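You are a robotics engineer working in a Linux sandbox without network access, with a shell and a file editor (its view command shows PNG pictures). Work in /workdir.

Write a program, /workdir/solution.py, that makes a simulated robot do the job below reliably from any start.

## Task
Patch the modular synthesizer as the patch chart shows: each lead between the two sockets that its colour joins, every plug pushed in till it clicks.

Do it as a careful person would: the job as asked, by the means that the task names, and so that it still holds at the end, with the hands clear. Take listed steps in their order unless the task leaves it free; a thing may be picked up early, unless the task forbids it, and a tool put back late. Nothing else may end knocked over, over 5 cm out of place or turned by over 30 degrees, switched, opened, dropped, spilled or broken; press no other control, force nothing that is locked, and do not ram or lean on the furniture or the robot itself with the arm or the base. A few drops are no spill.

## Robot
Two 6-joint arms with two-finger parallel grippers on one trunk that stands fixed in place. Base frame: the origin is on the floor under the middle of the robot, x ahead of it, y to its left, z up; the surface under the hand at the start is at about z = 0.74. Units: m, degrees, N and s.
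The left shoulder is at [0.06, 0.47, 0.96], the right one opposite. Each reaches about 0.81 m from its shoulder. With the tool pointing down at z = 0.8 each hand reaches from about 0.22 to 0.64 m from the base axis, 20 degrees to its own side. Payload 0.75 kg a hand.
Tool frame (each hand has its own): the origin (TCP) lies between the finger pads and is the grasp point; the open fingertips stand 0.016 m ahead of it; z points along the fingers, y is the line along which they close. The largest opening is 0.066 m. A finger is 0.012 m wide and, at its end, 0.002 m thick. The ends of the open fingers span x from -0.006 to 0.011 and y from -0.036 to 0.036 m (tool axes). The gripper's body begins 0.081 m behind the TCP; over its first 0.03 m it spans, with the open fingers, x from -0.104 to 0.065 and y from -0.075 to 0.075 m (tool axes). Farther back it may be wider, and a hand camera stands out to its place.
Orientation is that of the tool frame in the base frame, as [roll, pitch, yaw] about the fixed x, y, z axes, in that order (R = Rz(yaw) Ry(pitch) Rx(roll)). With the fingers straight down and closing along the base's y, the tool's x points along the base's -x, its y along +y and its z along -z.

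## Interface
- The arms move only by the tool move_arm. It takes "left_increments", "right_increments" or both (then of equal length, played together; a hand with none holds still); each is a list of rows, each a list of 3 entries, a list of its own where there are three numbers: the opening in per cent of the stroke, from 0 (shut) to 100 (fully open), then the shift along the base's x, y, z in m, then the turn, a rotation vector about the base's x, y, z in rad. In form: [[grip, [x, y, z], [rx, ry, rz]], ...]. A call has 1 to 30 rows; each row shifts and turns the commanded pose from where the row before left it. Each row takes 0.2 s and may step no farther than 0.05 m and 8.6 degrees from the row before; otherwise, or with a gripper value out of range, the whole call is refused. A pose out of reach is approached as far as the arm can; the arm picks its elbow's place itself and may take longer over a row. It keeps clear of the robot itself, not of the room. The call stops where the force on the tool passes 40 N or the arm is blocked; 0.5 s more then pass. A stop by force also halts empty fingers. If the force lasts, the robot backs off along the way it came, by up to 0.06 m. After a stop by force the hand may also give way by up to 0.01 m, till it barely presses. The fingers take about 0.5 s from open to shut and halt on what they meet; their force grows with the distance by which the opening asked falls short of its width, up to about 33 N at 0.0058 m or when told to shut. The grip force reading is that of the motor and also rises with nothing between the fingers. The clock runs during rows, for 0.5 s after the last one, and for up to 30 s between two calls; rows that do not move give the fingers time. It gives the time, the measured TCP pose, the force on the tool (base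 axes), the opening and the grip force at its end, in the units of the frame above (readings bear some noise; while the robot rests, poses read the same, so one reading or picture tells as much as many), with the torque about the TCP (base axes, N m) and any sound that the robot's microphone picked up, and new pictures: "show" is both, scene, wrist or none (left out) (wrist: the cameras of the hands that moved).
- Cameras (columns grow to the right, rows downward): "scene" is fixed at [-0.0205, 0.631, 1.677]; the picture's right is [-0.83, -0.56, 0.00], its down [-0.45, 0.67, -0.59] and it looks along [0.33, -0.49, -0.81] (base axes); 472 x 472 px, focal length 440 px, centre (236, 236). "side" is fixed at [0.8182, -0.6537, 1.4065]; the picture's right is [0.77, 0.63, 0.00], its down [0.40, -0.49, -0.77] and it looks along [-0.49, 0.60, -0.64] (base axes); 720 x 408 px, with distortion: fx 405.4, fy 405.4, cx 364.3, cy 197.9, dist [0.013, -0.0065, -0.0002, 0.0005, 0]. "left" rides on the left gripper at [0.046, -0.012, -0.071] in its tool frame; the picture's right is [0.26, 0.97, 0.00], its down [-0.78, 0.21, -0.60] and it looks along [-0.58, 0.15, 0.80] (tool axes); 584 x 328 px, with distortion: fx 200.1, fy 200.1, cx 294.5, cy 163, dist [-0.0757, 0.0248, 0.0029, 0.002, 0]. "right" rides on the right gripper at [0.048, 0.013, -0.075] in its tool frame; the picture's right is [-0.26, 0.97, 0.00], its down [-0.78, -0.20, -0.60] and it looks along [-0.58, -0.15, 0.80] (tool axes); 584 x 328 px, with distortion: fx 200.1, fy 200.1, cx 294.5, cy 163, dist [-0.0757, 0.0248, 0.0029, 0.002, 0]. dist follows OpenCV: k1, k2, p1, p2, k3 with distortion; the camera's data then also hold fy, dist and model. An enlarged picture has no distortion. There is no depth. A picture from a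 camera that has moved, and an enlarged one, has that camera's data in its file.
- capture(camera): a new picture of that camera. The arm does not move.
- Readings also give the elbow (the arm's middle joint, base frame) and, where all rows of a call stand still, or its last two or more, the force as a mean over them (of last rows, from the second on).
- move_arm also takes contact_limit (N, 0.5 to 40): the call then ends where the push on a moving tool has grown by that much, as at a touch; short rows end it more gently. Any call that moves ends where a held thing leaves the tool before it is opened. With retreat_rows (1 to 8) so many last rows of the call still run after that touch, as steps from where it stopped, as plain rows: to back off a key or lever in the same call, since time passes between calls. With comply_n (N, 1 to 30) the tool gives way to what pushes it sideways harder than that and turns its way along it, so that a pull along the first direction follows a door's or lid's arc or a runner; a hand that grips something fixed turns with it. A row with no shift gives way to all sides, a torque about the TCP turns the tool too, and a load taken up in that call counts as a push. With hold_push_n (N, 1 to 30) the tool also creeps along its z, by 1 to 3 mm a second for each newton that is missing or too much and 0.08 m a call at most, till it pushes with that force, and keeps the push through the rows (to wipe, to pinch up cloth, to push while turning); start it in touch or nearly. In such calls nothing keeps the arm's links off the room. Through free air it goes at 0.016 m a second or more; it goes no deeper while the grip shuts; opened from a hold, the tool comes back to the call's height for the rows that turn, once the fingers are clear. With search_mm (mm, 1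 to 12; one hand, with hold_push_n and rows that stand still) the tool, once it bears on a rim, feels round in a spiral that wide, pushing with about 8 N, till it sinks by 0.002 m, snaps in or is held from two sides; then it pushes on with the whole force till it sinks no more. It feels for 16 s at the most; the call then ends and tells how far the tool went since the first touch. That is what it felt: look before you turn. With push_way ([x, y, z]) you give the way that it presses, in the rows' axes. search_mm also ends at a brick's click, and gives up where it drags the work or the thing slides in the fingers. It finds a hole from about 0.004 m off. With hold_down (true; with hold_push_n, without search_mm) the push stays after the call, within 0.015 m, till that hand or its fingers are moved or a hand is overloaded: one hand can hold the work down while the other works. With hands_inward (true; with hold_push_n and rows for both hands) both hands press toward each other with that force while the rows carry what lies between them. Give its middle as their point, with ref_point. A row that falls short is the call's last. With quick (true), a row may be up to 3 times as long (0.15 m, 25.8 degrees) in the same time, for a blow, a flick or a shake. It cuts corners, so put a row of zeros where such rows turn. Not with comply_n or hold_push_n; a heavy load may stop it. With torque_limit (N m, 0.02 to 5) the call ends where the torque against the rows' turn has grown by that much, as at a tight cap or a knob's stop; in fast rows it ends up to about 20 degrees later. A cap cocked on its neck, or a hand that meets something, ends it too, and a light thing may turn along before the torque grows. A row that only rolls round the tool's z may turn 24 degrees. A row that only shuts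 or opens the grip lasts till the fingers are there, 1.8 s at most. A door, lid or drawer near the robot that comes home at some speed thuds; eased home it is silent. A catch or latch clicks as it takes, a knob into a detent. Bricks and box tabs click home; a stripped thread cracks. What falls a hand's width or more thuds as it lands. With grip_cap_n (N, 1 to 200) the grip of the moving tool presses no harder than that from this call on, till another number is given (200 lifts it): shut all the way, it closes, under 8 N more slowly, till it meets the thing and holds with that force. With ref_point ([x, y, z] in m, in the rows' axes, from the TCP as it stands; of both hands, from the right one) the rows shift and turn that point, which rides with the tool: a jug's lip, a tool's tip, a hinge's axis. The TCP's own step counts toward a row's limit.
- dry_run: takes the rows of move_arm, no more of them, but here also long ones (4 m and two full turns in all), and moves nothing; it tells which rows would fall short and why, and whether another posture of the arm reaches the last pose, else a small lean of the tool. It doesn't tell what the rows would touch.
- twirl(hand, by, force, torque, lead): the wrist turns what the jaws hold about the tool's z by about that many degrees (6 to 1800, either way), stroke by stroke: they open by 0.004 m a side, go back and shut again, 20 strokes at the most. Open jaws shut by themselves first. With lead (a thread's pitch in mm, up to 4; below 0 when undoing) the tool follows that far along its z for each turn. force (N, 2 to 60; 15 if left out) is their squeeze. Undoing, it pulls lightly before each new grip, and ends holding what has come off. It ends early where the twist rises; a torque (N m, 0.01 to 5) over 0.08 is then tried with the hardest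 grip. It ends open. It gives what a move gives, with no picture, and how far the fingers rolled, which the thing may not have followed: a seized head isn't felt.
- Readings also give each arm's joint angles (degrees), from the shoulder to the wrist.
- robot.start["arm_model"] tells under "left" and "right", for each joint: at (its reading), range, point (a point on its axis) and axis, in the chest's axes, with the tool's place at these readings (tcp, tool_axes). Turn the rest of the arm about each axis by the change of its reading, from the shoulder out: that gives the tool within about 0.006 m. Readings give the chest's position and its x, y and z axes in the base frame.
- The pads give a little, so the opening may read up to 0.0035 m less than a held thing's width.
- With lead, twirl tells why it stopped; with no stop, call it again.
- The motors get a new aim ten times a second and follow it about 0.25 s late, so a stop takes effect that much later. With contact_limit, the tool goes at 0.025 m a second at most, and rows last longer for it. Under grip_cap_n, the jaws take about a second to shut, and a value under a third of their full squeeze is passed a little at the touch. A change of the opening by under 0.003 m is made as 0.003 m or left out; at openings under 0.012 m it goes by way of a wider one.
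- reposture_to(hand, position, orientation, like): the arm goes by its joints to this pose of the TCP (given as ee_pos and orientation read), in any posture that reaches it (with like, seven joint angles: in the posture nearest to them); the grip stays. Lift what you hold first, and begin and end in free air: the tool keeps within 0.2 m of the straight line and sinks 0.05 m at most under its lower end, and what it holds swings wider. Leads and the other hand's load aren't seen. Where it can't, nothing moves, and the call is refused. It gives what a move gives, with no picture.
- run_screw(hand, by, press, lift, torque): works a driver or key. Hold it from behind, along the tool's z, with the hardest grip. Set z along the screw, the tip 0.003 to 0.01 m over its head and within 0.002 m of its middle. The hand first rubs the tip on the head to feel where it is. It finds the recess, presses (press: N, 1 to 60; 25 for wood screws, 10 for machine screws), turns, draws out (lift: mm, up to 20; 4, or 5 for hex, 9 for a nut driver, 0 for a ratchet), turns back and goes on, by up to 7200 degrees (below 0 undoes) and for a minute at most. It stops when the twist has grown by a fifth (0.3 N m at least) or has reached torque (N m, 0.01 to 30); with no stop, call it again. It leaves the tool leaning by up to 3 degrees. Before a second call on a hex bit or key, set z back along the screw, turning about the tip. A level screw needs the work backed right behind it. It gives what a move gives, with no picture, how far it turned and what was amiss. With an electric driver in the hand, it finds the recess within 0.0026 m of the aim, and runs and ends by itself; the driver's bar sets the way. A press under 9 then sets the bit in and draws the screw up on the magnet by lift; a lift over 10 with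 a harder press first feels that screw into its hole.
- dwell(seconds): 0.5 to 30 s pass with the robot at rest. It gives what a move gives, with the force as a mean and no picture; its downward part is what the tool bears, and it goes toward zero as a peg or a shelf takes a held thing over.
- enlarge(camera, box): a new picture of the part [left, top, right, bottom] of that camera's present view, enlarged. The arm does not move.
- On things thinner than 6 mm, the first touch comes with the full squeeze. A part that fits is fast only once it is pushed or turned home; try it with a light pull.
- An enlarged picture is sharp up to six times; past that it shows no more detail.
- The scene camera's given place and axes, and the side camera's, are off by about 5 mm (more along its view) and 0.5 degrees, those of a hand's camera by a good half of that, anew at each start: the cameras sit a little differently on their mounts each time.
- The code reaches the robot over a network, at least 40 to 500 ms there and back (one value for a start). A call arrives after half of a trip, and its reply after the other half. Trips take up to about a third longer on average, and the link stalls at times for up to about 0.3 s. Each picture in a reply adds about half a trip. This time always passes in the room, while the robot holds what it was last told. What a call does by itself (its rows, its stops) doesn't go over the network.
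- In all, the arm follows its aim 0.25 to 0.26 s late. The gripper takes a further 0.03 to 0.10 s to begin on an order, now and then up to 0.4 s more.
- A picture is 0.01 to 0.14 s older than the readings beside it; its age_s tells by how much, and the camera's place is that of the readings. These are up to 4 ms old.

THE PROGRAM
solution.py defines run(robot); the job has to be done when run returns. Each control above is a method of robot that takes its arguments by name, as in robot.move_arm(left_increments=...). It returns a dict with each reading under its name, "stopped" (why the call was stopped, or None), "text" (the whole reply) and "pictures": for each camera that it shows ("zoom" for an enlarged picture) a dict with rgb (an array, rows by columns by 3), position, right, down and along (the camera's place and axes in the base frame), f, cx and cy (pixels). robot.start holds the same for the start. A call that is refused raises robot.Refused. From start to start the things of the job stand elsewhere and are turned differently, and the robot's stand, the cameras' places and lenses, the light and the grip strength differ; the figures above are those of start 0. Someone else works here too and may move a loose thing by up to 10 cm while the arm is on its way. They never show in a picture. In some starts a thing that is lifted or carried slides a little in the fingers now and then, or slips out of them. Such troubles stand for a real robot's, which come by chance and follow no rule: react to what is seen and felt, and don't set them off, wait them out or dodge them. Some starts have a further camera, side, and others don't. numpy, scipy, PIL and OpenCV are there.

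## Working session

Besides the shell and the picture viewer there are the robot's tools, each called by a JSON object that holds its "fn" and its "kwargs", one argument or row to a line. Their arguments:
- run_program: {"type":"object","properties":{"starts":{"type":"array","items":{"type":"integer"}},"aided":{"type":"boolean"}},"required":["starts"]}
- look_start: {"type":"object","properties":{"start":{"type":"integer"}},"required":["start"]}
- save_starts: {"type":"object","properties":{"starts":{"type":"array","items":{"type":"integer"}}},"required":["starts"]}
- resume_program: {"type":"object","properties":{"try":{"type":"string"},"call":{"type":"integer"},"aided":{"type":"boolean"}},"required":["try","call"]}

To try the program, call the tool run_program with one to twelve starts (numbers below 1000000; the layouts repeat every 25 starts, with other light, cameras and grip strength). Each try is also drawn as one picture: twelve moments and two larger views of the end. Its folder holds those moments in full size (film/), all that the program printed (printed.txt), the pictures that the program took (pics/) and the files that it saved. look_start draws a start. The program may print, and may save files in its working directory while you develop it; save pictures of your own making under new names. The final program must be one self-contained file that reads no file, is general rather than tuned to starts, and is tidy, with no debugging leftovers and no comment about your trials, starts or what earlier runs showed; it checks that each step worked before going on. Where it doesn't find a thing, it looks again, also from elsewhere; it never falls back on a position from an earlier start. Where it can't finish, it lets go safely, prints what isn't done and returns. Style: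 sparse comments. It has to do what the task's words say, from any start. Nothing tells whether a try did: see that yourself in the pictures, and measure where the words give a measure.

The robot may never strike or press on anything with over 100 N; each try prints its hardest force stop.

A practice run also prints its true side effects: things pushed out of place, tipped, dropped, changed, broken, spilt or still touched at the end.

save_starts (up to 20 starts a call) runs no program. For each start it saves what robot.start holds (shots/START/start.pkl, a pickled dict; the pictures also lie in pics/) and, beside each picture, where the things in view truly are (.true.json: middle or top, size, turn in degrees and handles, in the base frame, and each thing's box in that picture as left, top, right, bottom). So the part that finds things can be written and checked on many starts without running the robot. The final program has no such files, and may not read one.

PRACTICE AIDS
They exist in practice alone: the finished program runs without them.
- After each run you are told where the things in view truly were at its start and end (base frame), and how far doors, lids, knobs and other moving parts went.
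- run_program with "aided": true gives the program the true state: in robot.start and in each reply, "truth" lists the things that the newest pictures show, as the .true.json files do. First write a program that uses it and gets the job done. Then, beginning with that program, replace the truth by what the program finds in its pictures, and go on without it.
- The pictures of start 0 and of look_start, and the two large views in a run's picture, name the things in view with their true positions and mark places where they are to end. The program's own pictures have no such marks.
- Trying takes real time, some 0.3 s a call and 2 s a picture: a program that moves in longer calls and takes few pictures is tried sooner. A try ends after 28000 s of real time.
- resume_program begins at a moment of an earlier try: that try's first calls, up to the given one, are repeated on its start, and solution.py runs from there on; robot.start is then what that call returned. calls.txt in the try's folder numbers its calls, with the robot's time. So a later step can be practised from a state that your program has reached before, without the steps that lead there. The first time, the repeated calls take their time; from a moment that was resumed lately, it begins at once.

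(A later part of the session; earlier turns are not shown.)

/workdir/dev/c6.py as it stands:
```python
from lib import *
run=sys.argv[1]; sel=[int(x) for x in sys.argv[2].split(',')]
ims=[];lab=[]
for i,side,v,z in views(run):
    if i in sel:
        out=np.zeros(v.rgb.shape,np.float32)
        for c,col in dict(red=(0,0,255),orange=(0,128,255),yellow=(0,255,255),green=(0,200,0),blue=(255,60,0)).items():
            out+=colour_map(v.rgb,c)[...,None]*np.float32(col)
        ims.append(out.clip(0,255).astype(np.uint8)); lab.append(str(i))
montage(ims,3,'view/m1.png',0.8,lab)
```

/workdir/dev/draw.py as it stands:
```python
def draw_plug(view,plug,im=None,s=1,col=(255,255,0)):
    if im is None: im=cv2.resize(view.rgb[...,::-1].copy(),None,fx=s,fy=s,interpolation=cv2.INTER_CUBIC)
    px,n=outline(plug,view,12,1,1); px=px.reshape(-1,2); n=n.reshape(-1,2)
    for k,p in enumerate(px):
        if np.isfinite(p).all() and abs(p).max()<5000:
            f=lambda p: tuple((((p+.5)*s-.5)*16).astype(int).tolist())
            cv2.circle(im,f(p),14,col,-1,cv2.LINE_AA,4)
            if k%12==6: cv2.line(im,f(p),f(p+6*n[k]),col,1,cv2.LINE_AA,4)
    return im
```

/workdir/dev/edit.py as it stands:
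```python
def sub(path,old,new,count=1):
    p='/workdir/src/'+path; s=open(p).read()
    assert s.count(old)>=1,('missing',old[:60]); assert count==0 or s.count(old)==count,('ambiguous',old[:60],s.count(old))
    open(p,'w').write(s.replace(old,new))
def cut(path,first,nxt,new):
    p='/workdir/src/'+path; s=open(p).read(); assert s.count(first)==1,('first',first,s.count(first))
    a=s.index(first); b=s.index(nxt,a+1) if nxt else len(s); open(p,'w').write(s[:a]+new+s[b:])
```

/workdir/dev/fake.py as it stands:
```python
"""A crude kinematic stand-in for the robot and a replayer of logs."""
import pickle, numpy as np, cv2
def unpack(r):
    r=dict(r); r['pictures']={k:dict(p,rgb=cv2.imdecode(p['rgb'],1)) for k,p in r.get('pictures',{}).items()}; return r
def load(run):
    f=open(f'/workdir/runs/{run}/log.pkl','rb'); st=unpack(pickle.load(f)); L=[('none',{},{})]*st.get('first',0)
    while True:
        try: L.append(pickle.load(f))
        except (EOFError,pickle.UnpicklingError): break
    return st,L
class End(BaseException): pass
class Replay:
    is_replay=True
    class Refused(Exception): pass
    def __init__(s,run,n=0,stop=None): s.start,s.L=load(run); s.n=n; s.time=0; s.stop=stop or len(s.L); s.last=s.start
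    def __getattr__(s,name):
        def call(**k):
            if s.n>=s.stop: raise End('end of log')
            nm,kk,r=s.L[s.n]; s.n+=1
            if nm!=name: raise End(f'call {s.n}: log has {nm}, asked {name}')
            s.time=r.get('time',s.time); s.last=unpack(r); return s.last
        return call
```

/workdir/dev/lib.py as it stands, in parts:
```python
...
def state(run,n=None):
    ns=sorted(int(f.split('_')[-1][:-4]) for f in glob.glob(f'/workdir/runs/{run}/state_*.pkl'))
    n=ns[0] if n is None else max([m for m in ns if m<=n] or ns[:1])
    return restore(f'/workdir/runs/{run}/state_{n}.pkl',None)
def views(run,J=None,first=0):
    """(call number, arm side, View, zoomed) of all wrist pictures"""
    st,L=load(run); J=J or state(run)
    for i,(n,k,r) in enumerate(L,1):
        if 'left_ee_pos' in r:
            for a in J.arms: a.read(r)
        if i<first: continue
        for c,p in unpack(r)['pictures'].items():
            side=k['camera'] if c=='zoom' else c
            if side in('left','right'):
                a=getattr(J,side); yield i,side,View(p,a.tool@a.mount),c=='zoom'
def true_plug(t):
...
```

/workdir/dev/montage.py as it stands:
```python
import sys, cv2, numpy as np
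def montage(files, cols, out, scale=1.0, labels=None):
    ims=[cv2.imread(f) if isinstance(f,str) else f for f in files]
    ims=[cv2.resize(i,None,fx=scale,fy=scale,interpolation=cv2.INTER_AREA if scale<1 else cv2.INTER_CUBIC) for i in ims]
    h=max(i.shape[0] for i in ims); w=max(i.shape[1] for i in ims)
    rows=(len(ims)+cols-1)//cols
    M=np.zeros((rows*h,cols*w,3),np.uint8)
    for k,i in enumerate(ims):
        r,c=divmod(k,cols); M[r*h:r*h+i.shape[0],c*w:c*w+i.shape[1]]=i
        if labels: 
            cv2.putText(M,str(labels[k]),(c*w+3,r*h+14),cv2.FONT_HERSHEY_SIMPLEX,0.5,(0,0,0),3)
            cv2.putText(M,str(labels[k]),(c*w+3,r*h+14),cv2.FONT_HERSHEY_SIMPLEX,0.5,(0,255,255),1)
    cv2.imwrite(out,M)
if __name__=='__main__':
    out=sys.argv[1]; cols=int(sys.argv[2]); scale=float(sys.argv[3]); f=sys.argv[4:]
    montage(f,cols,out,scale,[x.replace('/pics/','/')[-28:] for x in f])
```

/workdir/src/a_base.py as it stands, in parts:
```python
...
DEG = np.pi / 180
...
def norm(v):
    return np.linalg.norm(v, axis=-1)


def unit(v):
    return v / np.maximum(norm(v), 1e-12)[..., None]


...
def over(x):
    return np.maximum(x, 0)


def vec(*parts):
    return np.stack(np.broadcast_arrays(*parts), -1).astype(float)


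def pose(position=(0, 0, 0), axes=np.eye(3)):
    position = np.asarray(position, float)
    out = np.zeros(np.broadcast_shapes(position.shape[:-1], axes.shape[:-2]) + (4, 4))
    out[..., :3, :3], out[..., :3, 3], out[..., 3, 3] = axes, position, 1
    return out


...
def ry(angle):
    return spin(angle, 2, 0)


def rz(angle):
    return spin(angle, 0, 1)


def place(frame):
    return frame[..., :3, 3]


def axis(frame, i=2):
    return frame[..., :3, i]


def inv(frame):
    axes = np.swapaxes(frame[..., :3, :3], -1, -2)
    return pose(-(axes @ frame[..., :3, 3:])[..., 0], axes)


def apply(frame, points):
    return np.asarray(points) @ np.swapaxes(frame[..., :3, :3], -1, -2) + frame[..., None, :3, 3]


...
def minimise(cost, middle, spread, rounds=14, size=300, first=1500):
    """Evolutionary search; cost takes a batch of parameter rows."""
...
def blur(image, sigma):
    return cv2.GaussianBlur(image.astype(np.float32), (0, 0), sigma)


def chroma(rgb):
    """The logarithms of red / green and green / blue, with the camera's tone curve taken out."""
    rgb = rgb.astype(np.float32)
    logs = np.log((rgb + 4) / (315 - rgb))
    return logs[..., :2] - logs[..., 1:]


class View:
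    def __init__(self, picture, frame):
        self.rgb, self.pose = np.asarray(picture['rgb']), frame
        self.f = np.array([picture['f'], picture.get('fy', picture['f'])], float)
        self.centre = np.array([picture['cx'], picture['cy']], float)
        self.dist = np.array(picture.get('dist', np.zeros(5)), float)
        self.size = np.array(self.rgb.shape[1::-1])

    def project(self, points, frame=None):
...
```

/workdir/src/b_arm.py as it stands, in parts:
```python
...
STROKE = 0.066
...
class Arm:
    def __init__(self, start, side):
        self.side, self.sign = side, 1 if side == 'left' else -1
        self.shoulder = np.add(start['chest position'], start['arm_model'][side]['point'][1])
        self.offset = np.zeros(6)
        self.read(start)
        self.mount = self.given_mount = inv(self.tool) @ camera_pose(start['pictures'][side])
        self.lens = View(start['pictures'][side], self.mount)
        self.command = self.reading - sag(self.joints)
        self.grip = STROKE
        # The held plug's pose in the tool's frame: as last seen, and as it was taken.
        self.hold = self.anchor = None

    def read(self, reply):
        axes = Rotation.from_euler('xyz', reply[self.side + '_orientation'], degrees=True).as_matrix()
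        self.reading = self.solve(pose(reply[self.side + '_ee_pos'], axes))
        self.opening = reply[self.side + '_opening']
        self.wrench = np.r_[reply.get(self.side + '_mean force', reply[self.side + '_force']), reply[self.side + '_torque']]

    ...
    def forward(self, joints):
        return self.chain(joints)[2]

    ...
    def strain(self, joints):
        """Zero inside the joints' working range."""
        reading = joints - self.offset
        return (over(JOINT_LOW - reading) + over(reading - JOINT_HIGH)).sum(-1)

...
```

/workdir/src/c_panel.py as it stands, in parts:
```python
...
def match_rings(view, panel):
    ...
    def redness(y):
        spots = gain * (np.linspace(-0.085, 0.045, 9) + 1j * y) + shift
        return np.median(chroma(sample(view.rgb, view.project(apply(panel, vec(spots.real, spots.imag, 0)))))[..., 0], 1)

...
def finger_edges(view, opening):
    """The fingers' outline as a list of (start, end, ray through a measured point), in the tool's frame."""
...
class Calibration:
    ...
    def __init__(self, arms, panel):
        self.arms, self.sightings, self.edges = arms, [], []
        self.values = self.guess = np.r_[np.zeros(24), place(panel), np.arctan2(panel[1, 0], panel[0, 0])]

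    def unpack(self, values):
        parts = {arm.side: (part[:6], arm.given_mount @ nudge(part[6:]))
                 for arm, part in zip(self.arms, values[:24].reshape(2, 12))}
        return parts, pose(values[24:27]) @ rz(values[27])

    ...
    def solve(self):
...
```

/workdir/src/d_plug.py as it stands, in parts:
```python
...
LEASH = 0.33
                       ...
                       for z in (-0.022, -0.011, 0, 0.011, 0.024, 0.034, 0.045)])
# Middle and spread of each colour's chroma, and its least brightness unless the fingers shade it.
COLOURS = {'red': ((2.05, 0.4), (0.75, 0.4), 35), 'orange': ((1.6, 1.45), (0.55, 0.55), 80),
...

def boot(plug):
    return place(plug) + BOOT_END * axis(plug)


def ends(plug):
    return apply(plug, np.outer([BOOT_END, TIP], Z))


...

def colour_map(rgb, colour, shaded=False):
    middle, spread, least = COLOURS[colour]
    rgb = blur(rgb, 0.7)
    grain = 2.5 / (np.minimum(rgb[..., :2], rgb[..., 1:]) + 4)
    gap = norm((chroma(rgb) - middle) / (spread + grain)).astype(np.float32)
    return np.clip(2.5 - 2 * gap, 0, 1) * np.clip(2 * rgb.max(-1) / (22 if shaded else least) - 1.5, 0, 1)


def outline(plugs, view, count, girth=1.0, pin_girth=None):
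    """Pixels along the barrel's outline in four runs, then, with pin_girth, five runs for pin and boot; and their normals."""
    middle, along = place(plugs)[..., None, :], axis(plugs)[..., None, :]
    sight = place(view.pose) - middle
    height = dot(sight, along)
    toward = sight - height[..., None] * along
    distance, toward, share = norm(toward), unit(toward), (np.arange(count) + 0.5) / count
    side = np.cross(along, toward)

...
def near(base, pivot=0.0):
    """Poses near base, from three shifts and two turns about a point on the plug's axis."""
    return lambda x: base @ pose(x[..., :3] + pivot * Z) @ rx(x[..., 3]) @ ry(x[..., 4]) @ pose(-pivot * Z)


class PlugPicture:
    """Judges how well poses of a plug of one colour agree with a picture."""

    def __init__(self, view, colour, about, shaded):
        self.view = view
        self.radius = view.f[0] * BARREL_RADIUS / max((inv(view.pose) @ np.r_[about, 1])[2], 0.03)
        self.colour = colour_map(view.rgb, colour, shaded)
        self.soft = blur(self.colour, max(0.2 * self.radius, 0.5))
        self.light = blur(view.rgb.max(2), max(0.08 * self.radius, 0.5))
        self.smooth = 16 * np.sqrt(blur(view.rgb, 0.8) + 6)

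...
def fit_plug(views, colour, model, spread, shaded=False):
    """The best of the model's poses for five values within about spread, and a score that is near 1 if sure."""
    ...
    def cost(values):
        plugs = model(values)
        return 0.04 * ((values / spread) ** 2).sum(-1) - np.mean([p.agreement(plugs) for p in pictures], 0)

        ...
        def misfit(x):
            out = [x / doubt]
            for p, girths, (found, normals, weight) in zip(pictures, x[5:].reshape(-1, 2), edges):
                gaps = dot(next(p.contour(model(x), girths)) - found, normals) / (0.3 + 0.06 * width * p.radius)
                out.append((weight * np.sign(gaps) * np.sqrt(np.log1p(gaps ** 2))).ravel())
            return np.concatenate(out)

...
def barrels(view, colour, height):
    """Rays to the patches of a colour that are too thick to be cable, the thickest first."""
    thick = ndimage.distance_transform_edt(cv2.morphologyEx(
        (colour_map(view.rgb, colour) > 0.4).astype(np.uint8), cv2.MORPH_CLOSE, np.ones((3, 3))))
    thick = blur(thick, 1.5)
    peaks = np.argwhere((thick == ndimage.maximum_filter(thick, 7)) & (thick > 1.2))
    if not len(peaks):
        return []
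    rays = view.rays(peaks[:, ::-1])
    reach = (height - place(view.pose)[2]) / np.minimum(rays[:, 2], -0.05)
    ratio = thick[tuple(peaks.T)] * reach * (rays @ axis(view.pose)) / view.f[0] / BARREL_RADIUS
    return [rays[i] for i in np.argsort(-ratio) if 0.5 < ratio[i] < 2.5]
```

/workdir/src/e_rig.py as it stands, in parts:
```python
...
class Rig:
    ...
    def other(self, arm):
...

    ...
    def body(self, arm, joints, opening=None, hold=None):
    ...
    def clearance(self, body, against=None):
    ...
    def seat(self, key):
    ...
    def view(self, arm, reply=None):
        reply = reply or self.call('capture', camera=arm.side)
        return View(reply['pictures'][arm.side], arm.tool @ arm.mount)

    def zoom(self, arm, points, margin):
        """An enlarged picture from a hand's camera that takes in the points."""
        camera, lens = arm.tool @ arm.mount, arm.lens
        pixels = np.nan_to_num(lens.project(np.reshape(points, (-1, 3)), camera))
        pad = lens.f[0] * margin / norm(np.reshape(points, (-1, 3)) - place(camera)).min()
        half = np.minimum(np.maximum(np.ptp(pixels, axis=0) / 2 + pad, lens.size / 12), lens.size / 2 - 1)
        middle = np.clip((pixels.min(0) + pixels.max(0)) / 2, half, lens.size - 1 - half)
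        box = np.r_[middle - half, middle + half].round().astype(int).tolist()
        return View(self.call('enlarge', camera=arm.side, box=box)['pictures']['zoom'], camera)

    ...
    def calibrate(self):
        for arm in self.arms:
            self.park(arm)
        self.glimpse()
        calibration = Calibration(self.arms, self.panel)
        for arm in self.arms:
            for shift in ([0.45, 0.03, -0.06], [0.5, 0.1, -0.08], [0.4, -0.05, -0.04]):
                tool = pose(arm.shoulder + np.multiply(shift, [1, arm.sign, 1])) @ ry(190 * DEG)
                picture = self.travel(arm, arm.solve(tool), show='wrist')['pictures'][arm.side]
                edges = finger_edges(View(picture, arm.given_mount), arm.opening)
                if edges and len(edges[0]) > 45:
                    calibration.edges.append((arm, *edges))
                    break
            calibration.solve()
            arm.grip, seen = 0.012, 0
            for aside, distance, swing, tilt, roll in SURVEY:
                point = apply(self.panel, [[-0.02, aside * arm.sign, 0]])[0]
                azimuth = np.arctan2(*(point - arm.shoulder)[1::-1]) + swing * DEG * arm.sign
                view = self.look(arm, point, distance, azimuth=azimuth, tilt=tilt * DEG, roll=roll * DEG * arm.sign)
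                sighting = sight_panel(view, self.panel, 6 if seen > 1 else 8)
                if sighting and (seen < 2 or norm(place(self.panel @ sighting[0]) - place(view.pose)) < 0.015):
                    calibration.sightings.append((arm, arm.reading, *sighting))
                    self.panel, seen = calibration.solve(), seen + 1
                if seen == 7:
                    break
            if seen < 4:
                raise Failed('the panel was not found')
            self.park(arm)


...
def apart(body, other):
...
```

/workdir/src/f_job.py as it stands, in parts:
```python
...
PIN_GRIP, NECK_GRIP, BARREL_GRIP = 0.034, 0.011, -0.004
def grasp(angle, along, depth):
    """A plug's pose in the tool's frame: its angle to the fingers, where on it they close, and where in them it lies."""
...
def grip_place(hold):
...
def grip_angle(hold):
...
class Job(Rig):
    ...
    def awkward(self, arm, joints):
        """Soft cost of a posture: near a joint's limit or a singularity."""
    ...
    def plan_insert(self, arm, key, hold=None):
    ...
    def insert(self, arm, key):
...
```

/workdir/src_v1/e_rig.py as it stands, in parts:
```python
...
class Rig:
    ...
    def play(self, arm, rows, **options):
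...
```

```bash
cd /workdir; cat > dev/h8.py <<'E'
from lib import *
import time
def plan(self, giver, hold, key, tether, want=0.8):
    taker, home = self.other(giver), apply(self.panel, [[-0.13, 0.03 * giver.sign, 0.13]])[0]
    goal=taker.solve(self.plan_insert(taker,key)[1])
    def plugs(x): return pose(x[..., :3]) @ rz(x[..., 3]) @ ry(np.pi - x[..., 4])
    def joints(x):
        tool = plugs(x) @ rz(x[..., 6]) @ inv(hold)
        return giver.solve(plugs(x) @ rz(x[..., 5]) @ inv(giver.hold)), taker.solve(tool), taker.solve(tool @ pose(-0.045 * Z))
    def pull(x):
        way=tether-boot(plugs(x)); d=unit(-Z+way*[1,1,0]*norm(way)[...,None]*8)
        return -np.einsum('...ij,...i->...j',(plugs(x)@rz(x[...,6]))[...,:3,:3],d)
    def cost(x):
        give, take, before = joints(x)
        a, b = self.body(giver, give, 0.026, giver.hold), self.body(taker, take, 0.036)
        bare = self.body(giver, give, 0.02)
        cost = self.awkward(giver, give) + self.awkward(taker, take) + 30 * taker.strain(before)
        cost += 200 * (over(0.03 - self.clearance(a)) + over(0.03 - self.clearance(b)) + over(0.012 - apart(bare, b)))
        p=pull(x); cost += 4*over(want-p[...,0])+3*p[...,1]**2+ 40 * over(norm(boot(plugs(x)) - tether) - LEASH)
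        cost+=0.05*norm((take-goal))**2+2*over(axis(giver.forward(give))[...,2])
        return cost + 30 * norm(x[..., :3] - home) ** 2
    t=time.time()
    best, value = minimise(cost, np.r_[home, 0, 0.9, 0, 0], [0.08, 0.12, 0.06, np.pi, 0.6, np.pi, 0.7], rounds=20, size=200,first=2500)
    g,k,_=joints(best)
    print('pos',(best[:3]*1000).round(),'tip az,lean,giver roll,taker roll',(best[3:]/DEG).round(),'pull',pull(best),'val',round(value,2),'giver',(g/DEG).round(),axis(giver.forward(g)),'taker',(k/DEG).round(),axis(taker.forward(k)),round(time.time()-t,1))
J=state('015_start11',36); hold=grasp(25*DEG,BARREL_GRIP,0.004)
for want in (0.5,0.7,0.85):
    plan(J,J.left,hold,(3,1),np.array([0.46,0.29,0.745]),want)
    plan(J,J.left,hold,(4,1),boot(J.seat((3,1))),want)
    plan(J,J.left,hold,(3,1),np.array([0.5,0.5,0.745]),want)
E
python3 dev/h8.py
```

```text
pos [336.  72. 923.] tip az,lean,giver roll,taker roll [126.  23.  59.  98.] pull [ 0.51  0.03 -0.86] val 0.34 giver [-30.  45.  93. -79.  75. -65.] [-0.44 -0.84 -0.32] taker [61. 45. 59.  8. 46. 33.] [ 0.16  0.49 -0.86] 0.5
pos [262.  62. 927.] tip az,lean,giver roll,taker roll [109.  30.  64. 157.] pull [ 0.72  0.07 -0.69] val 0.69 giver [-37.  46.  87. -66.  86. -74.] [-0.73 -0.59 -0.34] taker [ 70.  48.  48.  -3.  72. 121.] [ 0.12  0.16 -0.98] 0.4
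pos [353. 190. 871.] tip az,lean,giver roll,taker roll [102.  25.  42.  56.] pull [ 0.5   0.03 -0.86] val 3.27 giver [-15.  49.  93. -59.  82. -54.] [-0.52 -0.74 -0.43] taker [65. 69. 29.  7. 39. 20.] [ 0.22  0.65 -0.72] 0.4
pos [331.  75. 919.] tip az,lean,giver roll,taker roll [139.  42.  78. 127.] pull [ 0.7   0.05 -0.71] val 0.39 giver [-30.  49.  89. -76.  85. -84.] [-0.59 -0.78 -0.23] taker [56. 50. 53. 27. 56. 40.] [-0.09  0.53 -0.84] 0.3
pos [ 246.  -56. 1020.] tip az,lean,giver roll,taker roll [  26.  -25. -138.   11.] pull [ 0.7   0.02 -0.71] val 0.93 giver [-91.  38.  76.  73.  62.  56.] [ 0.84 -0.33 -0.43] taker [67. 34. 54. -3. 96. 51.] [ 0.03 -0.08 -1.  ] 0.4
pos [351. 186. 875.] tip az,lean,giver roll,taker roll [91. 18. 37. 32.] pull [ 0.53  0.05 -0.85] val 4.11 giver [-16.  52.  89. -59.  86. -48.] [-0.58 -0.72 -0.38] taker [65. 69. 27.  7. 42.  5.] [ 0.21  0.63 -0.75] 0.4
pos [304.  99. 942.] tip az,lean,giver roll,taker roll [144.  46.  91. 133.] pull [ 0.8   0.07 -0.6 ] val 0.73 giver [-29.  48.  93. -76.  95. -84.] [-0.67 -0.73 -0.08] taker [58. 53. 42. 28. 65. 47.] [-0.18  0.52 -0.84] 0.5
pos [ 247.  -56. 1020.] tip az,lean,giver roll,taker roll [  26.  -25. -138.   12.] pull [ 0.7   0.01 -0.71] val 1.53 giver [-91.  38.  76.  73.  62.  56.] [ 0.84 -0.33 -0.43] taker [67. 34. 53. -4. 96. 51.] [ 0.03 -0.08 -1.  ] 0.4
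pos [372. 181. 878.] tip az,lean,giver roll,taker roll [ 47.  18. -10. -21.] pull [ 0.51 -0.08 -0.86] val 4.76 giver [-16.  50.  88. -62.  81. -37.] [-0.47 -0.77 -0.43] taker [65. 70. 25. -5. 43. -2.] [ 0.33  0.58 -0.74] 0.4
```

```bash
cd /workdir; cat > dev/h9.py <<'E'
from lib import *
def plan(self, giver, hold, az, lean, y):
    taker, home = self.other(giver), apply(self.panel, [[-0.13, y * giver.sign, 0.13]])[0]
    def plugs(x): return pose(x[..., :3]) @ rz(az) @ ry(np.pi - lean)
    def joints(x):
        tool = plugs(x) @ rz(np.pi+x[..., 4]) @ inv(hold)
        return giver.solve(plugs(x) @ rz(x[..., 3]) @ inv(giver.hold)), taker.solve(tool), taker.solve(tool @ pose(-0.045 * Z))
    def cost(x):
        give, take, before = joints(x)
        a, b = self.body(giver, give, 0.026, giver.hold), self.body(taker, take, 0.036)
        bare = self.body(giver, give, 0.02)
        cost = self.awkward(giver, give) + self.awkward(taker, take) + 30 * taker.strain(before)
        cost += 200 * (over(0.03 - self.clearance(a)) + over(0.03 - self.clearance(b)) + over(0.012 - apart(bare, b)))
        cost+=3*x[...,4]**2+2*over(axis(giver.forward(give))[...,2])
        return cost + 30 * norm(x[..., :3] - home) ** 2
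    best, value = minimise(cost, np.r_[home, 0, 0], [0.08, 0.12, 0.06, np.pi, 0.5], rounds=14, size=150,first=1000)
    g,k,_=joints(best)
    print(round(az/DEG),round(lean/DEG),'pos',(best[:3]*1000).round(),'rolls',(best[3:]/DEG).round(),'val',round(value,2),'giver',(g/DEG).round(),axis(giver.forward(g)),'taker',(k/DEG).round(),axis(taker.forward(k)),axis(taker.forward(k),0)[2].round(2))
J=state('015_start11',36); hold=grasp(25*DEG,BARREL_GRIP,0.004)
for lean in (45,70):
  for az in range(-90,200,30):
    plan(J,J.left,hold,az*DEG,lean*DEG,0.07)
E
python3 dev/h9.py | sed 's/  */ /g'
```

```text
-90 45 pos [234. -32. 936.] rolls [62. 2.] val 0.63 giver [-91. 70. 34. 61. 99. 27.] [ 0.87 0.24 -0.43] taker [ 72. 52. 41. -7. 105. -17.] [ 0.02 -0.34 -0.94] 0.34
-60 45 pos [260. 1. 912.] rolls [-70. 5.] val 0.45 giver [-47. 74. 33. -64. 104. -21.] [-0.88 -0.33 -0.34] taker [ 74. 57. 37. -16. 98. -43.] [ 0.2 -0.28 -0.94] 0.34
-30 45 pos [290. 36. 909.] rolls [-29. 3.] val 0.2 giver [-46. 66. 34. -39. 104. -32.] [-0.69 -0.16 -0.71] taker [ 73. 60. 33. -20. 91. -74.] [ 0.31 -0.15 -0.94] 0.34
0 45 pos [309. 64. 925.] rolls [-16. 2.] val 0.16 giver [-41. 52. 54. -36. 91. -44.] [-0.58 -0.27 -0.77] taker [ 72. 57. 34. -19. 82. -105.] [ 0.34 0.02 -0.94] 0.34
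30 45 pos [316. 72. 928.] rolls [-16. 2.] val 0.23 giver [-37. 37. 81. -44. 67. -55.] [-0.36 -0.53 -0.77] taker [ 69. 51. 45. -13. 68. -136.] [ 0.29 0.18 -0.94] 0.34
60 45 pos [256. 97. 920.] rolls [51. 8.] val 0.44 giver [-44. 58. 55. -34. 114. -79.] [-0.84 0.09 -0.53] taker [ 71. 48. 52. -1. 59. -162.] [ 0.12 0.33 -0.94] 0.34
90 45 pos [321. 74. 927.] rolls [41. -1.] val 0.27 giver [-35. 46. 72. -47. 88. -92.] [-0.65 -0.43 -0.62] taker [ 61. 51. 46. 10. 66. 148.] [ 0.01 0.34 -0.94] 0.34
120 45 pos [314. 69. 931.] rolls [-60. -1.] val 0.25 giver [-82. 40. 90. 66. 77. 93.] [ 0.87 0.21 -0.44] taker [ 58. 56. 35. 18. 79. 116.] [-0.16 0.3 -0.94] 0.34
150 45 pos [297. 44. 918.] rolls [-37. -2.] val 0.2 giver [-82. 45. 75. 48. 81. 93.] [ 0.7 0.28 -0.66] taker [58. 59. 33. 20. 89. 85.] [-0.29 0.18 -0.94] 0.34
180 45 pos [271. 10. 909.] rolls [-23. -1.] val 0.28 giver [-83. 58. 49. 37. 95. 82.] [ 0.55 0.39 -0.74] taker [59. 58. 36. 17. 96. 58.] [-0.34 0.01 -0.94] 0.34
-90 70 pos [ 231. -105. 944.] rolls [82. 25.] val 9.2 giver [-93. 79. 21. 80. 87. 9.] [ 0.98 -0.08 -0.18] taker [ 75. 53. 50. -24. 119. 0.] [ 0.18 -0.72 -0.67] 0.63
-60 70 pos [245. -40. 880.] rolls [-63. 10.] val 0.87 giver [-51. 74. 31. -60. 92. -0.] [-0.78 -0.42 -0.47] taker [ 80. 63. 42. -32. 107. -33.] [ 0.42 -0.58 -0.7 ] 0.69
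-30 70 pos [303. 19. 918.] rolls [-15. 4.] val 0.22 giver [-53. 58. 36. -18. 92. -26.] [-0.3 -0.11 -0.95] taker [ 79. 63. 34. -43. 96. -68.] [ 0.63 -0.33 -0.71] 0.71
0 70 pos [298. 80. 923.] rolls [21. 1.] val 0.15 giver [-56. 59. 34. 2. 111. -51.] [-0.19 0.35 -0.92] taker [ 81. 58. 42. -46. 76. -88.] [ 0.71 0.01 -0.71] 0.71
30 70 pos [311. 81. 919.] rolls [26. 1.] val 0.19 giver [-50. 60. 34. -6. 113. -75.] [-0.37 0.29 -0.88] taker [ 76. 44. 69. -48. 43. -104.] [ 0.61 0.36 -0.71] 0.71
60 70 pos [310. 110. 957.] rolls [25. -1.] val 0.37 giver [-43. 42. 59. -16. 101. -97.] [-0.45 0.05 -0.89] taker [ 69. 40. 68. -14. 28. -162.] [ 0.36 0.61 -0.71] 0.71
90 70 pos [323. 76. 932.] rolls [18. -1.] val 0.25 giver [ -44. 34. 74. -22. 78. -124.] [-0.31 -0.2 -0.93] taker [ 56. 41. 73. 43. 35. 117.] [ 0. 0.71 -0.71] 0.71
120 70 pos [314. 71. 928.] rolls [-32. -1.] val 0.27 giver [-73. 28. 89. 37. 65. 143.] [ 0.53 0.12 -0.84] taker [51. 51. 55. 47. 64. 93.] [-0.35 0.61 -0.71] 0.71
150 70 pos [295. 48. 921.] rolls [-24. -2.] val 0.23 giver [-74. 39. 70. 25. 81. 123.] [ 0.36 0.26 -0.9 ] taker [50. 63. 33. 44. 91. 77.] [-0.61 0.36 -0.71] 0.71
180 70 pos [249. -13. 908.] rolls [15. -5.] val 0.5 giver [-76. 33. 81. 10. 49. 102.] [ 0.2 -0.26 -0.94] taker [ 53. 62. 39. 37. 105. 51.] [-0.71 0.03 -0.71] 0.7
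```

```bash
cd /workdir; grep "press\|down" runs/015_start13/notes.txt | sed 's/  */ /g'; grep "   miss" runs/015_start13/notes.txt | sed -n '30,44p' | sed 's/  */ /g'; python3 - <<'E'
import sys; sys.path.insert(0,'dev')
from lib import *
ims=[]
for i,side,v,z in views('015_start13'):
    if i in (26,35,162):
        im=v.rgb[...,::-1].copy()
        if i==162:
            b=blur(v.rgb,1); print([b[y,297].round().tolist() for y in range(135,245,12)])
            ims.append((255*(im/255.)**0.4).astype(np.uint8))
        else: ims.append(im)
montage(ims,3,'view/m1.png',1.0,['26','35','162'])
E
```

```text
[87 261s] down [ 0.07 0.7 28.37] [-8. -9.2 0.3]
[88 265s] press 2 [-0.26 0.1 22.76] [2.8 2.4 2.6] 0
[89 268s] press 2 [-0.28 0.5 18.46] [0.5 1.4 5.3] 0
[90 272s] press 6 [-0.65 -0.73 12.35] [-2.3 -1.6 5.3] 0
[91 275s] press 10 [-0.28 0.18 10.64] [-3.6 -3.4 12.4] 0
[92 278s] press 14 [0.02 0.35 3.03] [ 2.5 2.4 12.5] 0
[93 282s] press 17 [-0.09 0.13 -0.14] [ 3.7 4.9 21.2] 1
[115 325s] down [-0.48 -0.46 24.01] [ 7.1 8.5 -3.4]
[116 329s] press 2 [-0.92 -0.16 19.63] [-0.6 -0.5 5.3] 1
[117 332s] press 6 [-0.85 0.04 15.43] [ 0.5 -1.1 7.5] 1
[118 336s] press 10 [-0.34 0.31 11.73] [ 2.2 2.3 11.1] 1
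[119 339s] press 14 [0.05 0.01 9.34] [-2.4 -2.3 15.2] 1
[120 342s] press 17 [0.16 0.09 1.61] [ 3.1 3.7 13.9] 1
[121 346s] press 19 [ 0.64 0.39 -1.08] [ 2. 1.9 23.1] 2
[33 127s] miss right [-0.58 1.95 2.01] [-0.61 -0.42 -0.03 0.26 0.37 -0.91]
[34 130s] miss right [1.26 1.79 2.96] [-0.64 -0.1 -0.5 0.44 0.48 -0.65]
[35 132s] miss left [ 1.92 -0.85 0.66] [ 0.13 0.25 -0.39 0.01 0.01 0.54]
[36 135s] miss left [-1.51 -1.96 -0.78] [ 0.36 -0.32 0.51 -0.05 -0.27 -0.21]
[37 138s] miss right [-0.84 2.28 -1.87] [-0.25 -0.04 0.44 0.11 -0.2 -0.39]
[38 142s] miss right [-0.86 1.09 2.07] [ 0.01 -0.45 0.07 -0.31 0.19 -0.06]
[39 145s] miss left [ 2.04 -1.27 0.43] [ 0.06 -0.07 0.03 0.24 -0.6 0.02]
[40 148s] miss left [-0.82 1.13 1.49] [-0.06 -0.39 0.21 -0.2 -0.16 -0.16]
[41 150s] miss left [-0.09 -0.58 -1.28] [-0.04 0.16 0.09 0.24 -0.09 -0.21]
[42 154s] miss right [2.72 0.56 2.31] [-0.18 0.46 -1.19 0.29 0.52 -0.46]
[43 157s] miss right [-1.15 2.05 1.15] [-0.37 -0.37 0.16 0.03 0.16 -0.35]
[44 160s] miss left [1.52 0.82 1.56] [-0.24 -0.2 -0.03 0.28 -0.31 -0.11]
[45 163s] miss left [-0.73 1.33 -1.98] [-0.08 -0.27 0.92 -0.14 -0.69 -0.18]
[46 166s] miss left [-0.08 0.32 0.81] [ 0.09 -0.2 0.05 -0.24 -0.06 0.1 ]
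[47 170s] miss right [ 1.12 4.45 -1.56] [-0.48 0.73 -1.18 0.28 0.47 -0.43]
[[26.0, 43.0, 13.0], [19.0, 32.0, 6.0], [17.0, 30.0, 4.0], [13.0, 24.0, 4.0], [13.0, 26.0, 5.0], [11.0, 25.0, 4.0], [10.0, 21.0, 5.0], [9.0, 18.0, 3.0], [6.0, 13.0, 3.0], [1.0, 1.0, 0.0]]
```

View /workdir/view/m1.png

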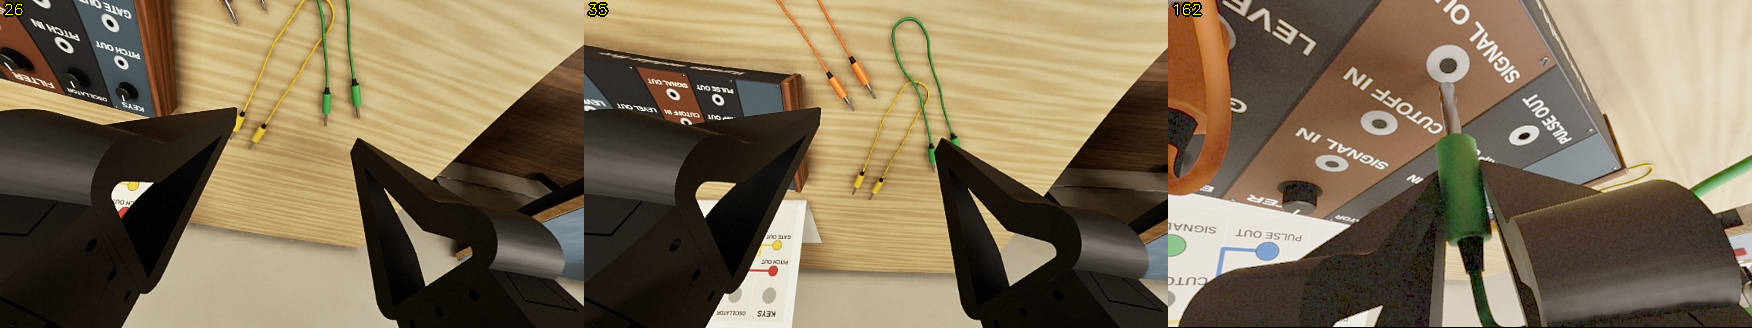

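```bash
cd /workdir; python3 - <<'E'
import sys; sys.path.insert(0,'dev')
from lib import *
ims=[]
for i,side,v,z in views('015_start13'):
    if i==35:
        b=blur(v.rgb,0.7); print([b[84,x].round().tolist() for x in range(244,262,1)]); print(chroma(b)[84,244:262].round(2).tolist())
        m=colour_map(v.rgb,'orange'); print(m[84,244:262].round(1))
W=[]
for s in range(25):
    st=pickle.load(open(f'shots/{s}/start.pkl','rb'))
    for c in ('left','right'):
        b=blur(st['pictures'][c]['rgb'],1)[:110]; ch=chroma(b); m=(b.max(2)>130)&(ch[...,1]>0.45)&(ch[...,1]<1.2)&(ch[...,0]<0.9)
        if m.sum()>3000: W.append(np.r_[np.median(ch[m],0),np.percentile(ch[m][:,0],98),np.median(b[m],0)])
W=np.array(W); print(len(W),W.min(0),W.mean(0),W.max(0))
E
```

```text
[[178.0, 135.0, 84.0], [181.0, 125.0, 71.0], [186.0, 112.0, 51.0], [199.0, 111.0, 40.0], [218.0, 122.0, 43.0], [232.0, 137.0, 53.0], [240.0, 151.0, 67.0], [246.0, 165.0, 84.0], [251.0, 176.0, 96.0], [250.0, 172.0, 93.0], [238.0, 154.0, 74.0], [221.0, 135.0, 57.0], [204.0, 124.0, 53.0], [190.0, 124.0, 63.0], [181.0, 131.0, 77.0], [173.0, 134.0, 85.0], [172.0, 137.0, 88.0], [175.0, 142.0, 92.0]]
[[0.550000011920929, 0.699999988079071], [0.7099999785423279, 0.800000011920929], [0.9399999976158142, 1.0199999809265137], [1.1399999856948853, 1.2599999904632568], [1.2599999904632568, 1.340000033378601], [1.2899999618530273, 1.2899999618530273], [1.2400000095367432, 1.2000000476837158], [1.1699999570846558, 1.090000033378601], [1.1399999856948853, 1.0399999618530273], [1.1399999856948853, 1.0399999618530273], [1.159999966621399, 1.1100000143051147], [1.1399999856948853, 1.1799999475479126], [1.0299999713897705, 1.1200000047683716], [0.8399999737739563, 0.9300000071525574], [0.6299999952316284, 0.7599999904632568], [0.5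, 0.6899999976158142], [0.4399999976158142, 0.6700000166893005], [0.41999998688697815, 0.6700000166893005]]
[0.  0.  0.  0.8 1.  1.  0.9 0.5 0.3 0.3 0.5 0.6 0.2 0.  0.  0.  0.  0. ]
50 [  0.22   0.5    0.41 161.91 133.32  85.32] [  0.42   0.67   0.64 198.46 166.08 113.38] [  0.64   0.83   0.86 241.52 208.56 149.68]
```

```bash
cd /workdir; cp -r src src_v2; python3 - <<'E'
import sys; sys.path.insert(0,'dev')
from edit import *
sub('a_base.py','''    def __init__(self, picture, frame):
        self.rgb, self.pose = np.asarray(picture['rgb']), frame
''','''    def __init__(self, picture, frame, cast=0):
        self.rgb, self.pose, self.cast = np.asarray(picture['rgb']), frame, cast
''')
sub('a_base.py','''    """The logarithms of red / green and green / blue, with the camera's tone curve taken out."""
    rgb = rgb.astype(np.float32)
    logs = np.log((rgb + 4) / (315 - rgb))
    return logs[..., :2] - logs[..., 1:]
''','''    """log(red / green) + i log(green / blue), with the camera's tone curve taken out."""
    rgb = rgb.astype(np.float32)
    return np.log((rgb + 4) / (315 - rgb)) @ np.complex64([1, 1j - 1, -1j])
''')
sub('c_panel.py',"view.project(apply(panel, vec(spots.real, spots.imag, 0)))))[..., 0], 1)","view.project(apply(panel, vec(spots.real, spots.imag, 0))))).real, 1)")
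cut('d_plug.py',"# Middle and spread of each",'def boot','''WOOD = 0.42 + 0.67j
# Each colour's chroma, where it begins on the way there from the table's, and its least brightness unless fingers shade it.
COLOURS = {'red': (2.05 + 0.4j, 0.55, 35), 'orange': (1.55 + 1.4j, 0.5, 80), 'yellow': (0.55 + 1.95j, 0.45, 85),
           'green': (-1 + 1.1j, 0.42, 25), 'blue': (-0.75 - 0.95j, 0.68, 25)}


''')
cut('d_plug.py',"def colour_map",'def outline','''def colour_cast(rgb):
    rgb = blur(rgb, 1)
    off = chroma(rgb[rgb.max(2) > 130]) - WOOD
    off = off[abs(off) < 0.4]
    return complex(np.median(off.real), np.median(off.imag)) if len(off) > 2000 else 0


def colour_map(view, colour, shaded=False):
    middle, begin, least = COLOURS[colour]
    rgb = blur(view.rgb, 0.7)
    way = (chroma(rgb) - view.cast - WOOD) / (middle - WOOD)
    aside = abs(way.imag) * abs(middle - WOOD) / (0.42 + 2.5 / (rgb.min(2) + 4))
    return (np.clip(0.5 + (way.real - begin) / 0.22, 0, 1) * np.clip(2.5 - 2 * aside, 0, 1)
            * np.clip(2 * rgb.max(2) / (12 if shaded else least) - 1.5, 0, 1)).astype(np.float32)


''')
sub('d_plug.py',"self.colour = colour_map(view.rgb, colour, shaded)\n","self.colour = colour_map(view, colour, shaded)\n")
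sub('d_plug.py',"(colour_map(view.rgb, colour) > 0.4)","(colour_map(view, colour) > 0.35)")
cut('d_plug.py',"class PlugPicture",'    """Judges','''def slipped(base, pivot):
    """Poses of a plug between the fingers; values of 3 stand for a large slip, values of 1 for the usual play."""
    return lambda x: near(base, pivot)(np.sinh(x[..., :5]) * [0.0009, 0.00004, 0.0016, 0.001, 0.09])


class PlugPicture:
''')
sub('d_plug.py',"return 0.04 * ((values / spread) ** 2)","return 0.1 * ((values / spread) ** 2)")
sub('d_plug.py',"out.append((weight * np.sign(gaps)","out.append((0.5 * weight * np.sign(gaps)")
sub('b_arm.py',"self.grip = STROKE\n","self.grip, self.cast = STROKE, 0\n")
sub('e_rig.py',"View(reply['pictures'][arm.side], arm.tool @ arm.mount)","View(reply['pictures'][arm.side], arm.tool @ arm.mount, arm.cast)")
sub('e_rig.py',"['pictures']['zoom'], camera)","['pictures']['zoom'], camera, arm.cast)")
sub('e_rig.py',"                edges = finger_edges(","                arm.cast = colour_cast(picture['rgb'])\n                edges = finger_edges(")
s=open('dev/lib.py').read()
s=s.replace("    st,L=load(run); J=J or state(run)\n","    st,L=load(run); J=J or state(run); cast={}\n")
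s=s.replace("        if i<first: continue\n","        for c in('left','right'):\n            if c in r.get('pictures',{}) and c not in cast: cast[c]=colour_cast(unpack(r)['pictures'][c]['rgb'])\n        if i<first: continue\n")
s=s.replace("View(p,a.tool@a.mount)","View(p,a.tool@a.mount,getattr(a,'cast',0) or cast.get(side,0))")
open('dev/lib.py','w').write(s)
E
sed -i 's/colour_map(v.rgb,c)/colour_map(v,c,bool(z and len(sys.argv)>3))/' dev/c6.py
cat > dev/f1.py <<'E'
from lib import *
import time
cases=[('015_start11','right','orange',[4.36,0,7.13],24,[47,60,62]),('015_start11','right','orange',[4.86,0,8.23],21.1,[83,87,89,93,95,97,101,103]),
 ('015_start13','right','orange',[10.01,0,9.97],None,[108,112,114]),('015_start13','right','green',[3.79,0,6.21],33.1,[146,160,162]),('013_start11','right','orange',[4.82,0,8.79],23.7,[61]),
 ('015_start0','left','orange',[38.06,0,5.46],-85.5,[56,62]),('015_start4','left','orange',[30.32,0,-4.92],-51.4,[38,40])]
ims=[];lab=[]
for run,side,c,p,a,calls in cases:
    J=state(run); anchor=pose(np.array(p)/1000)@ry((a or 24)*DEG)
    for i,s,v,z in views(run,J,calls[0]):
        if i in calls and z:
            arm=getattr(J,side); t=time.time()
            plug,sc=fit_plug([v],c,slipped(arm.tool@anchor,grip_place(anchor)),np.full(5,3.0),True); h=inv(arm.tool)@plug
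            print(run,i,place(h)*1000,round(grip_angle(h)/DEG,1),'tip',ends(h)[1]*1000,round(sc,2),round(time.time()-t,2))
            if i in (87,101,108,112,162,62,61,40): ims.append(draw_plug(v,plug)); lab.append(str(i))
montage(ims,3,'view/m1.png',0.9,lab)
E
python3 dev/f1.py
```

```text
015_start11 47 [6.99 0.   4.51] 22.8 tip [25.62  0.01 48.74] 1.08 0.28
015_start11 60 [7.49 0.   5.04] 21.9 tip [25.35  0.01 49.59] 1.08 0.25
015_start11 62 [7.32 0.01 5.21] 22.1 tip [25.4   0.03 49.67] 1.08 0.28
015_start11 83 [6.35 0.   7.27] 17.6 tip [20.87  0.01 53.02] 0.93 0.2
015_start11 87 [ 6.65 -0.01  6.87] 19.6 tip [22.78 -0.02 52.08] 0.91 0.33
015_start11 89 [ 6.45 -0.    6.85] 19.3 tip [22.35  0.   52.14] 0.88 0.27
015_start11 93 [ 6.41 -0.    7.07] 20.7 tip [23.34 -0.02 51.98] 0.93 0.3
015_start11 95 [ 6.51 -0.    5.96] 24.0 tip [26.07  0.   49.79] 0.91 0.3
015_start11 97 [5.57 0.   7.35] 31.3 tip [30.49  0.   48.38] 0.99 0.35
015_start11 101 [5.52 0.   7.23] 27.9 tip [27.95 -0.01 49.67] 0.99 0.26
015_start11 103 [ 6.36 -0.01  6.02] 28.1 tip [28.95 -0.   48.37] 0.96 0.35
015_start13 108 [11.09 -0.    8.22] 25.1 tip [31.43 -0.01 51.7 ] 0.79 0.25
015_start13 112 [10.75 -0.    9.04] 25.8 tip [31.62 -0.01 52.26] 0.93 0.27
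015_start13 114 [10.64  0.    9.16] 26.4 tip [31.99  0.   52.15] 0.93 0.25
015_start13 146 [ 3.67 -0.02  5.27] 33.0 tip [29.79 -0.02 45.54] 0.94 0.26
015_start13 160 [3.35 0.   6.65] 32.8 tip [29.32  0.02 47.01] 0.9 0.36
015_start13 162 [3.31 0.   6.57] 32.9 tip [29.39  0.02 46.87] 0.85 0.35
013_start11 61 [ 5.25 -0.01  7.42] 24.3 tip [25.   -0.05 51.17] 0.98 0.27
015_start0 56 [38.84  0.03  5.05] -84.8 tip [-8.96  0.02  9.44] 1.1 0.25
015_start0 62 [11.11 -0.   41.61] -169.3 tip [ 2.23 -0.   -5.56] 0.85 0.34
015_start4 38 [29.77  0.   -7.75] -49.3 tip [-6.6   0.   23.56] 0.92 0.28
015_start4 40 [29.99  0.   -8.68] -48.8 tip [-6.1  -0.   22.96] 1.02 0.29
```

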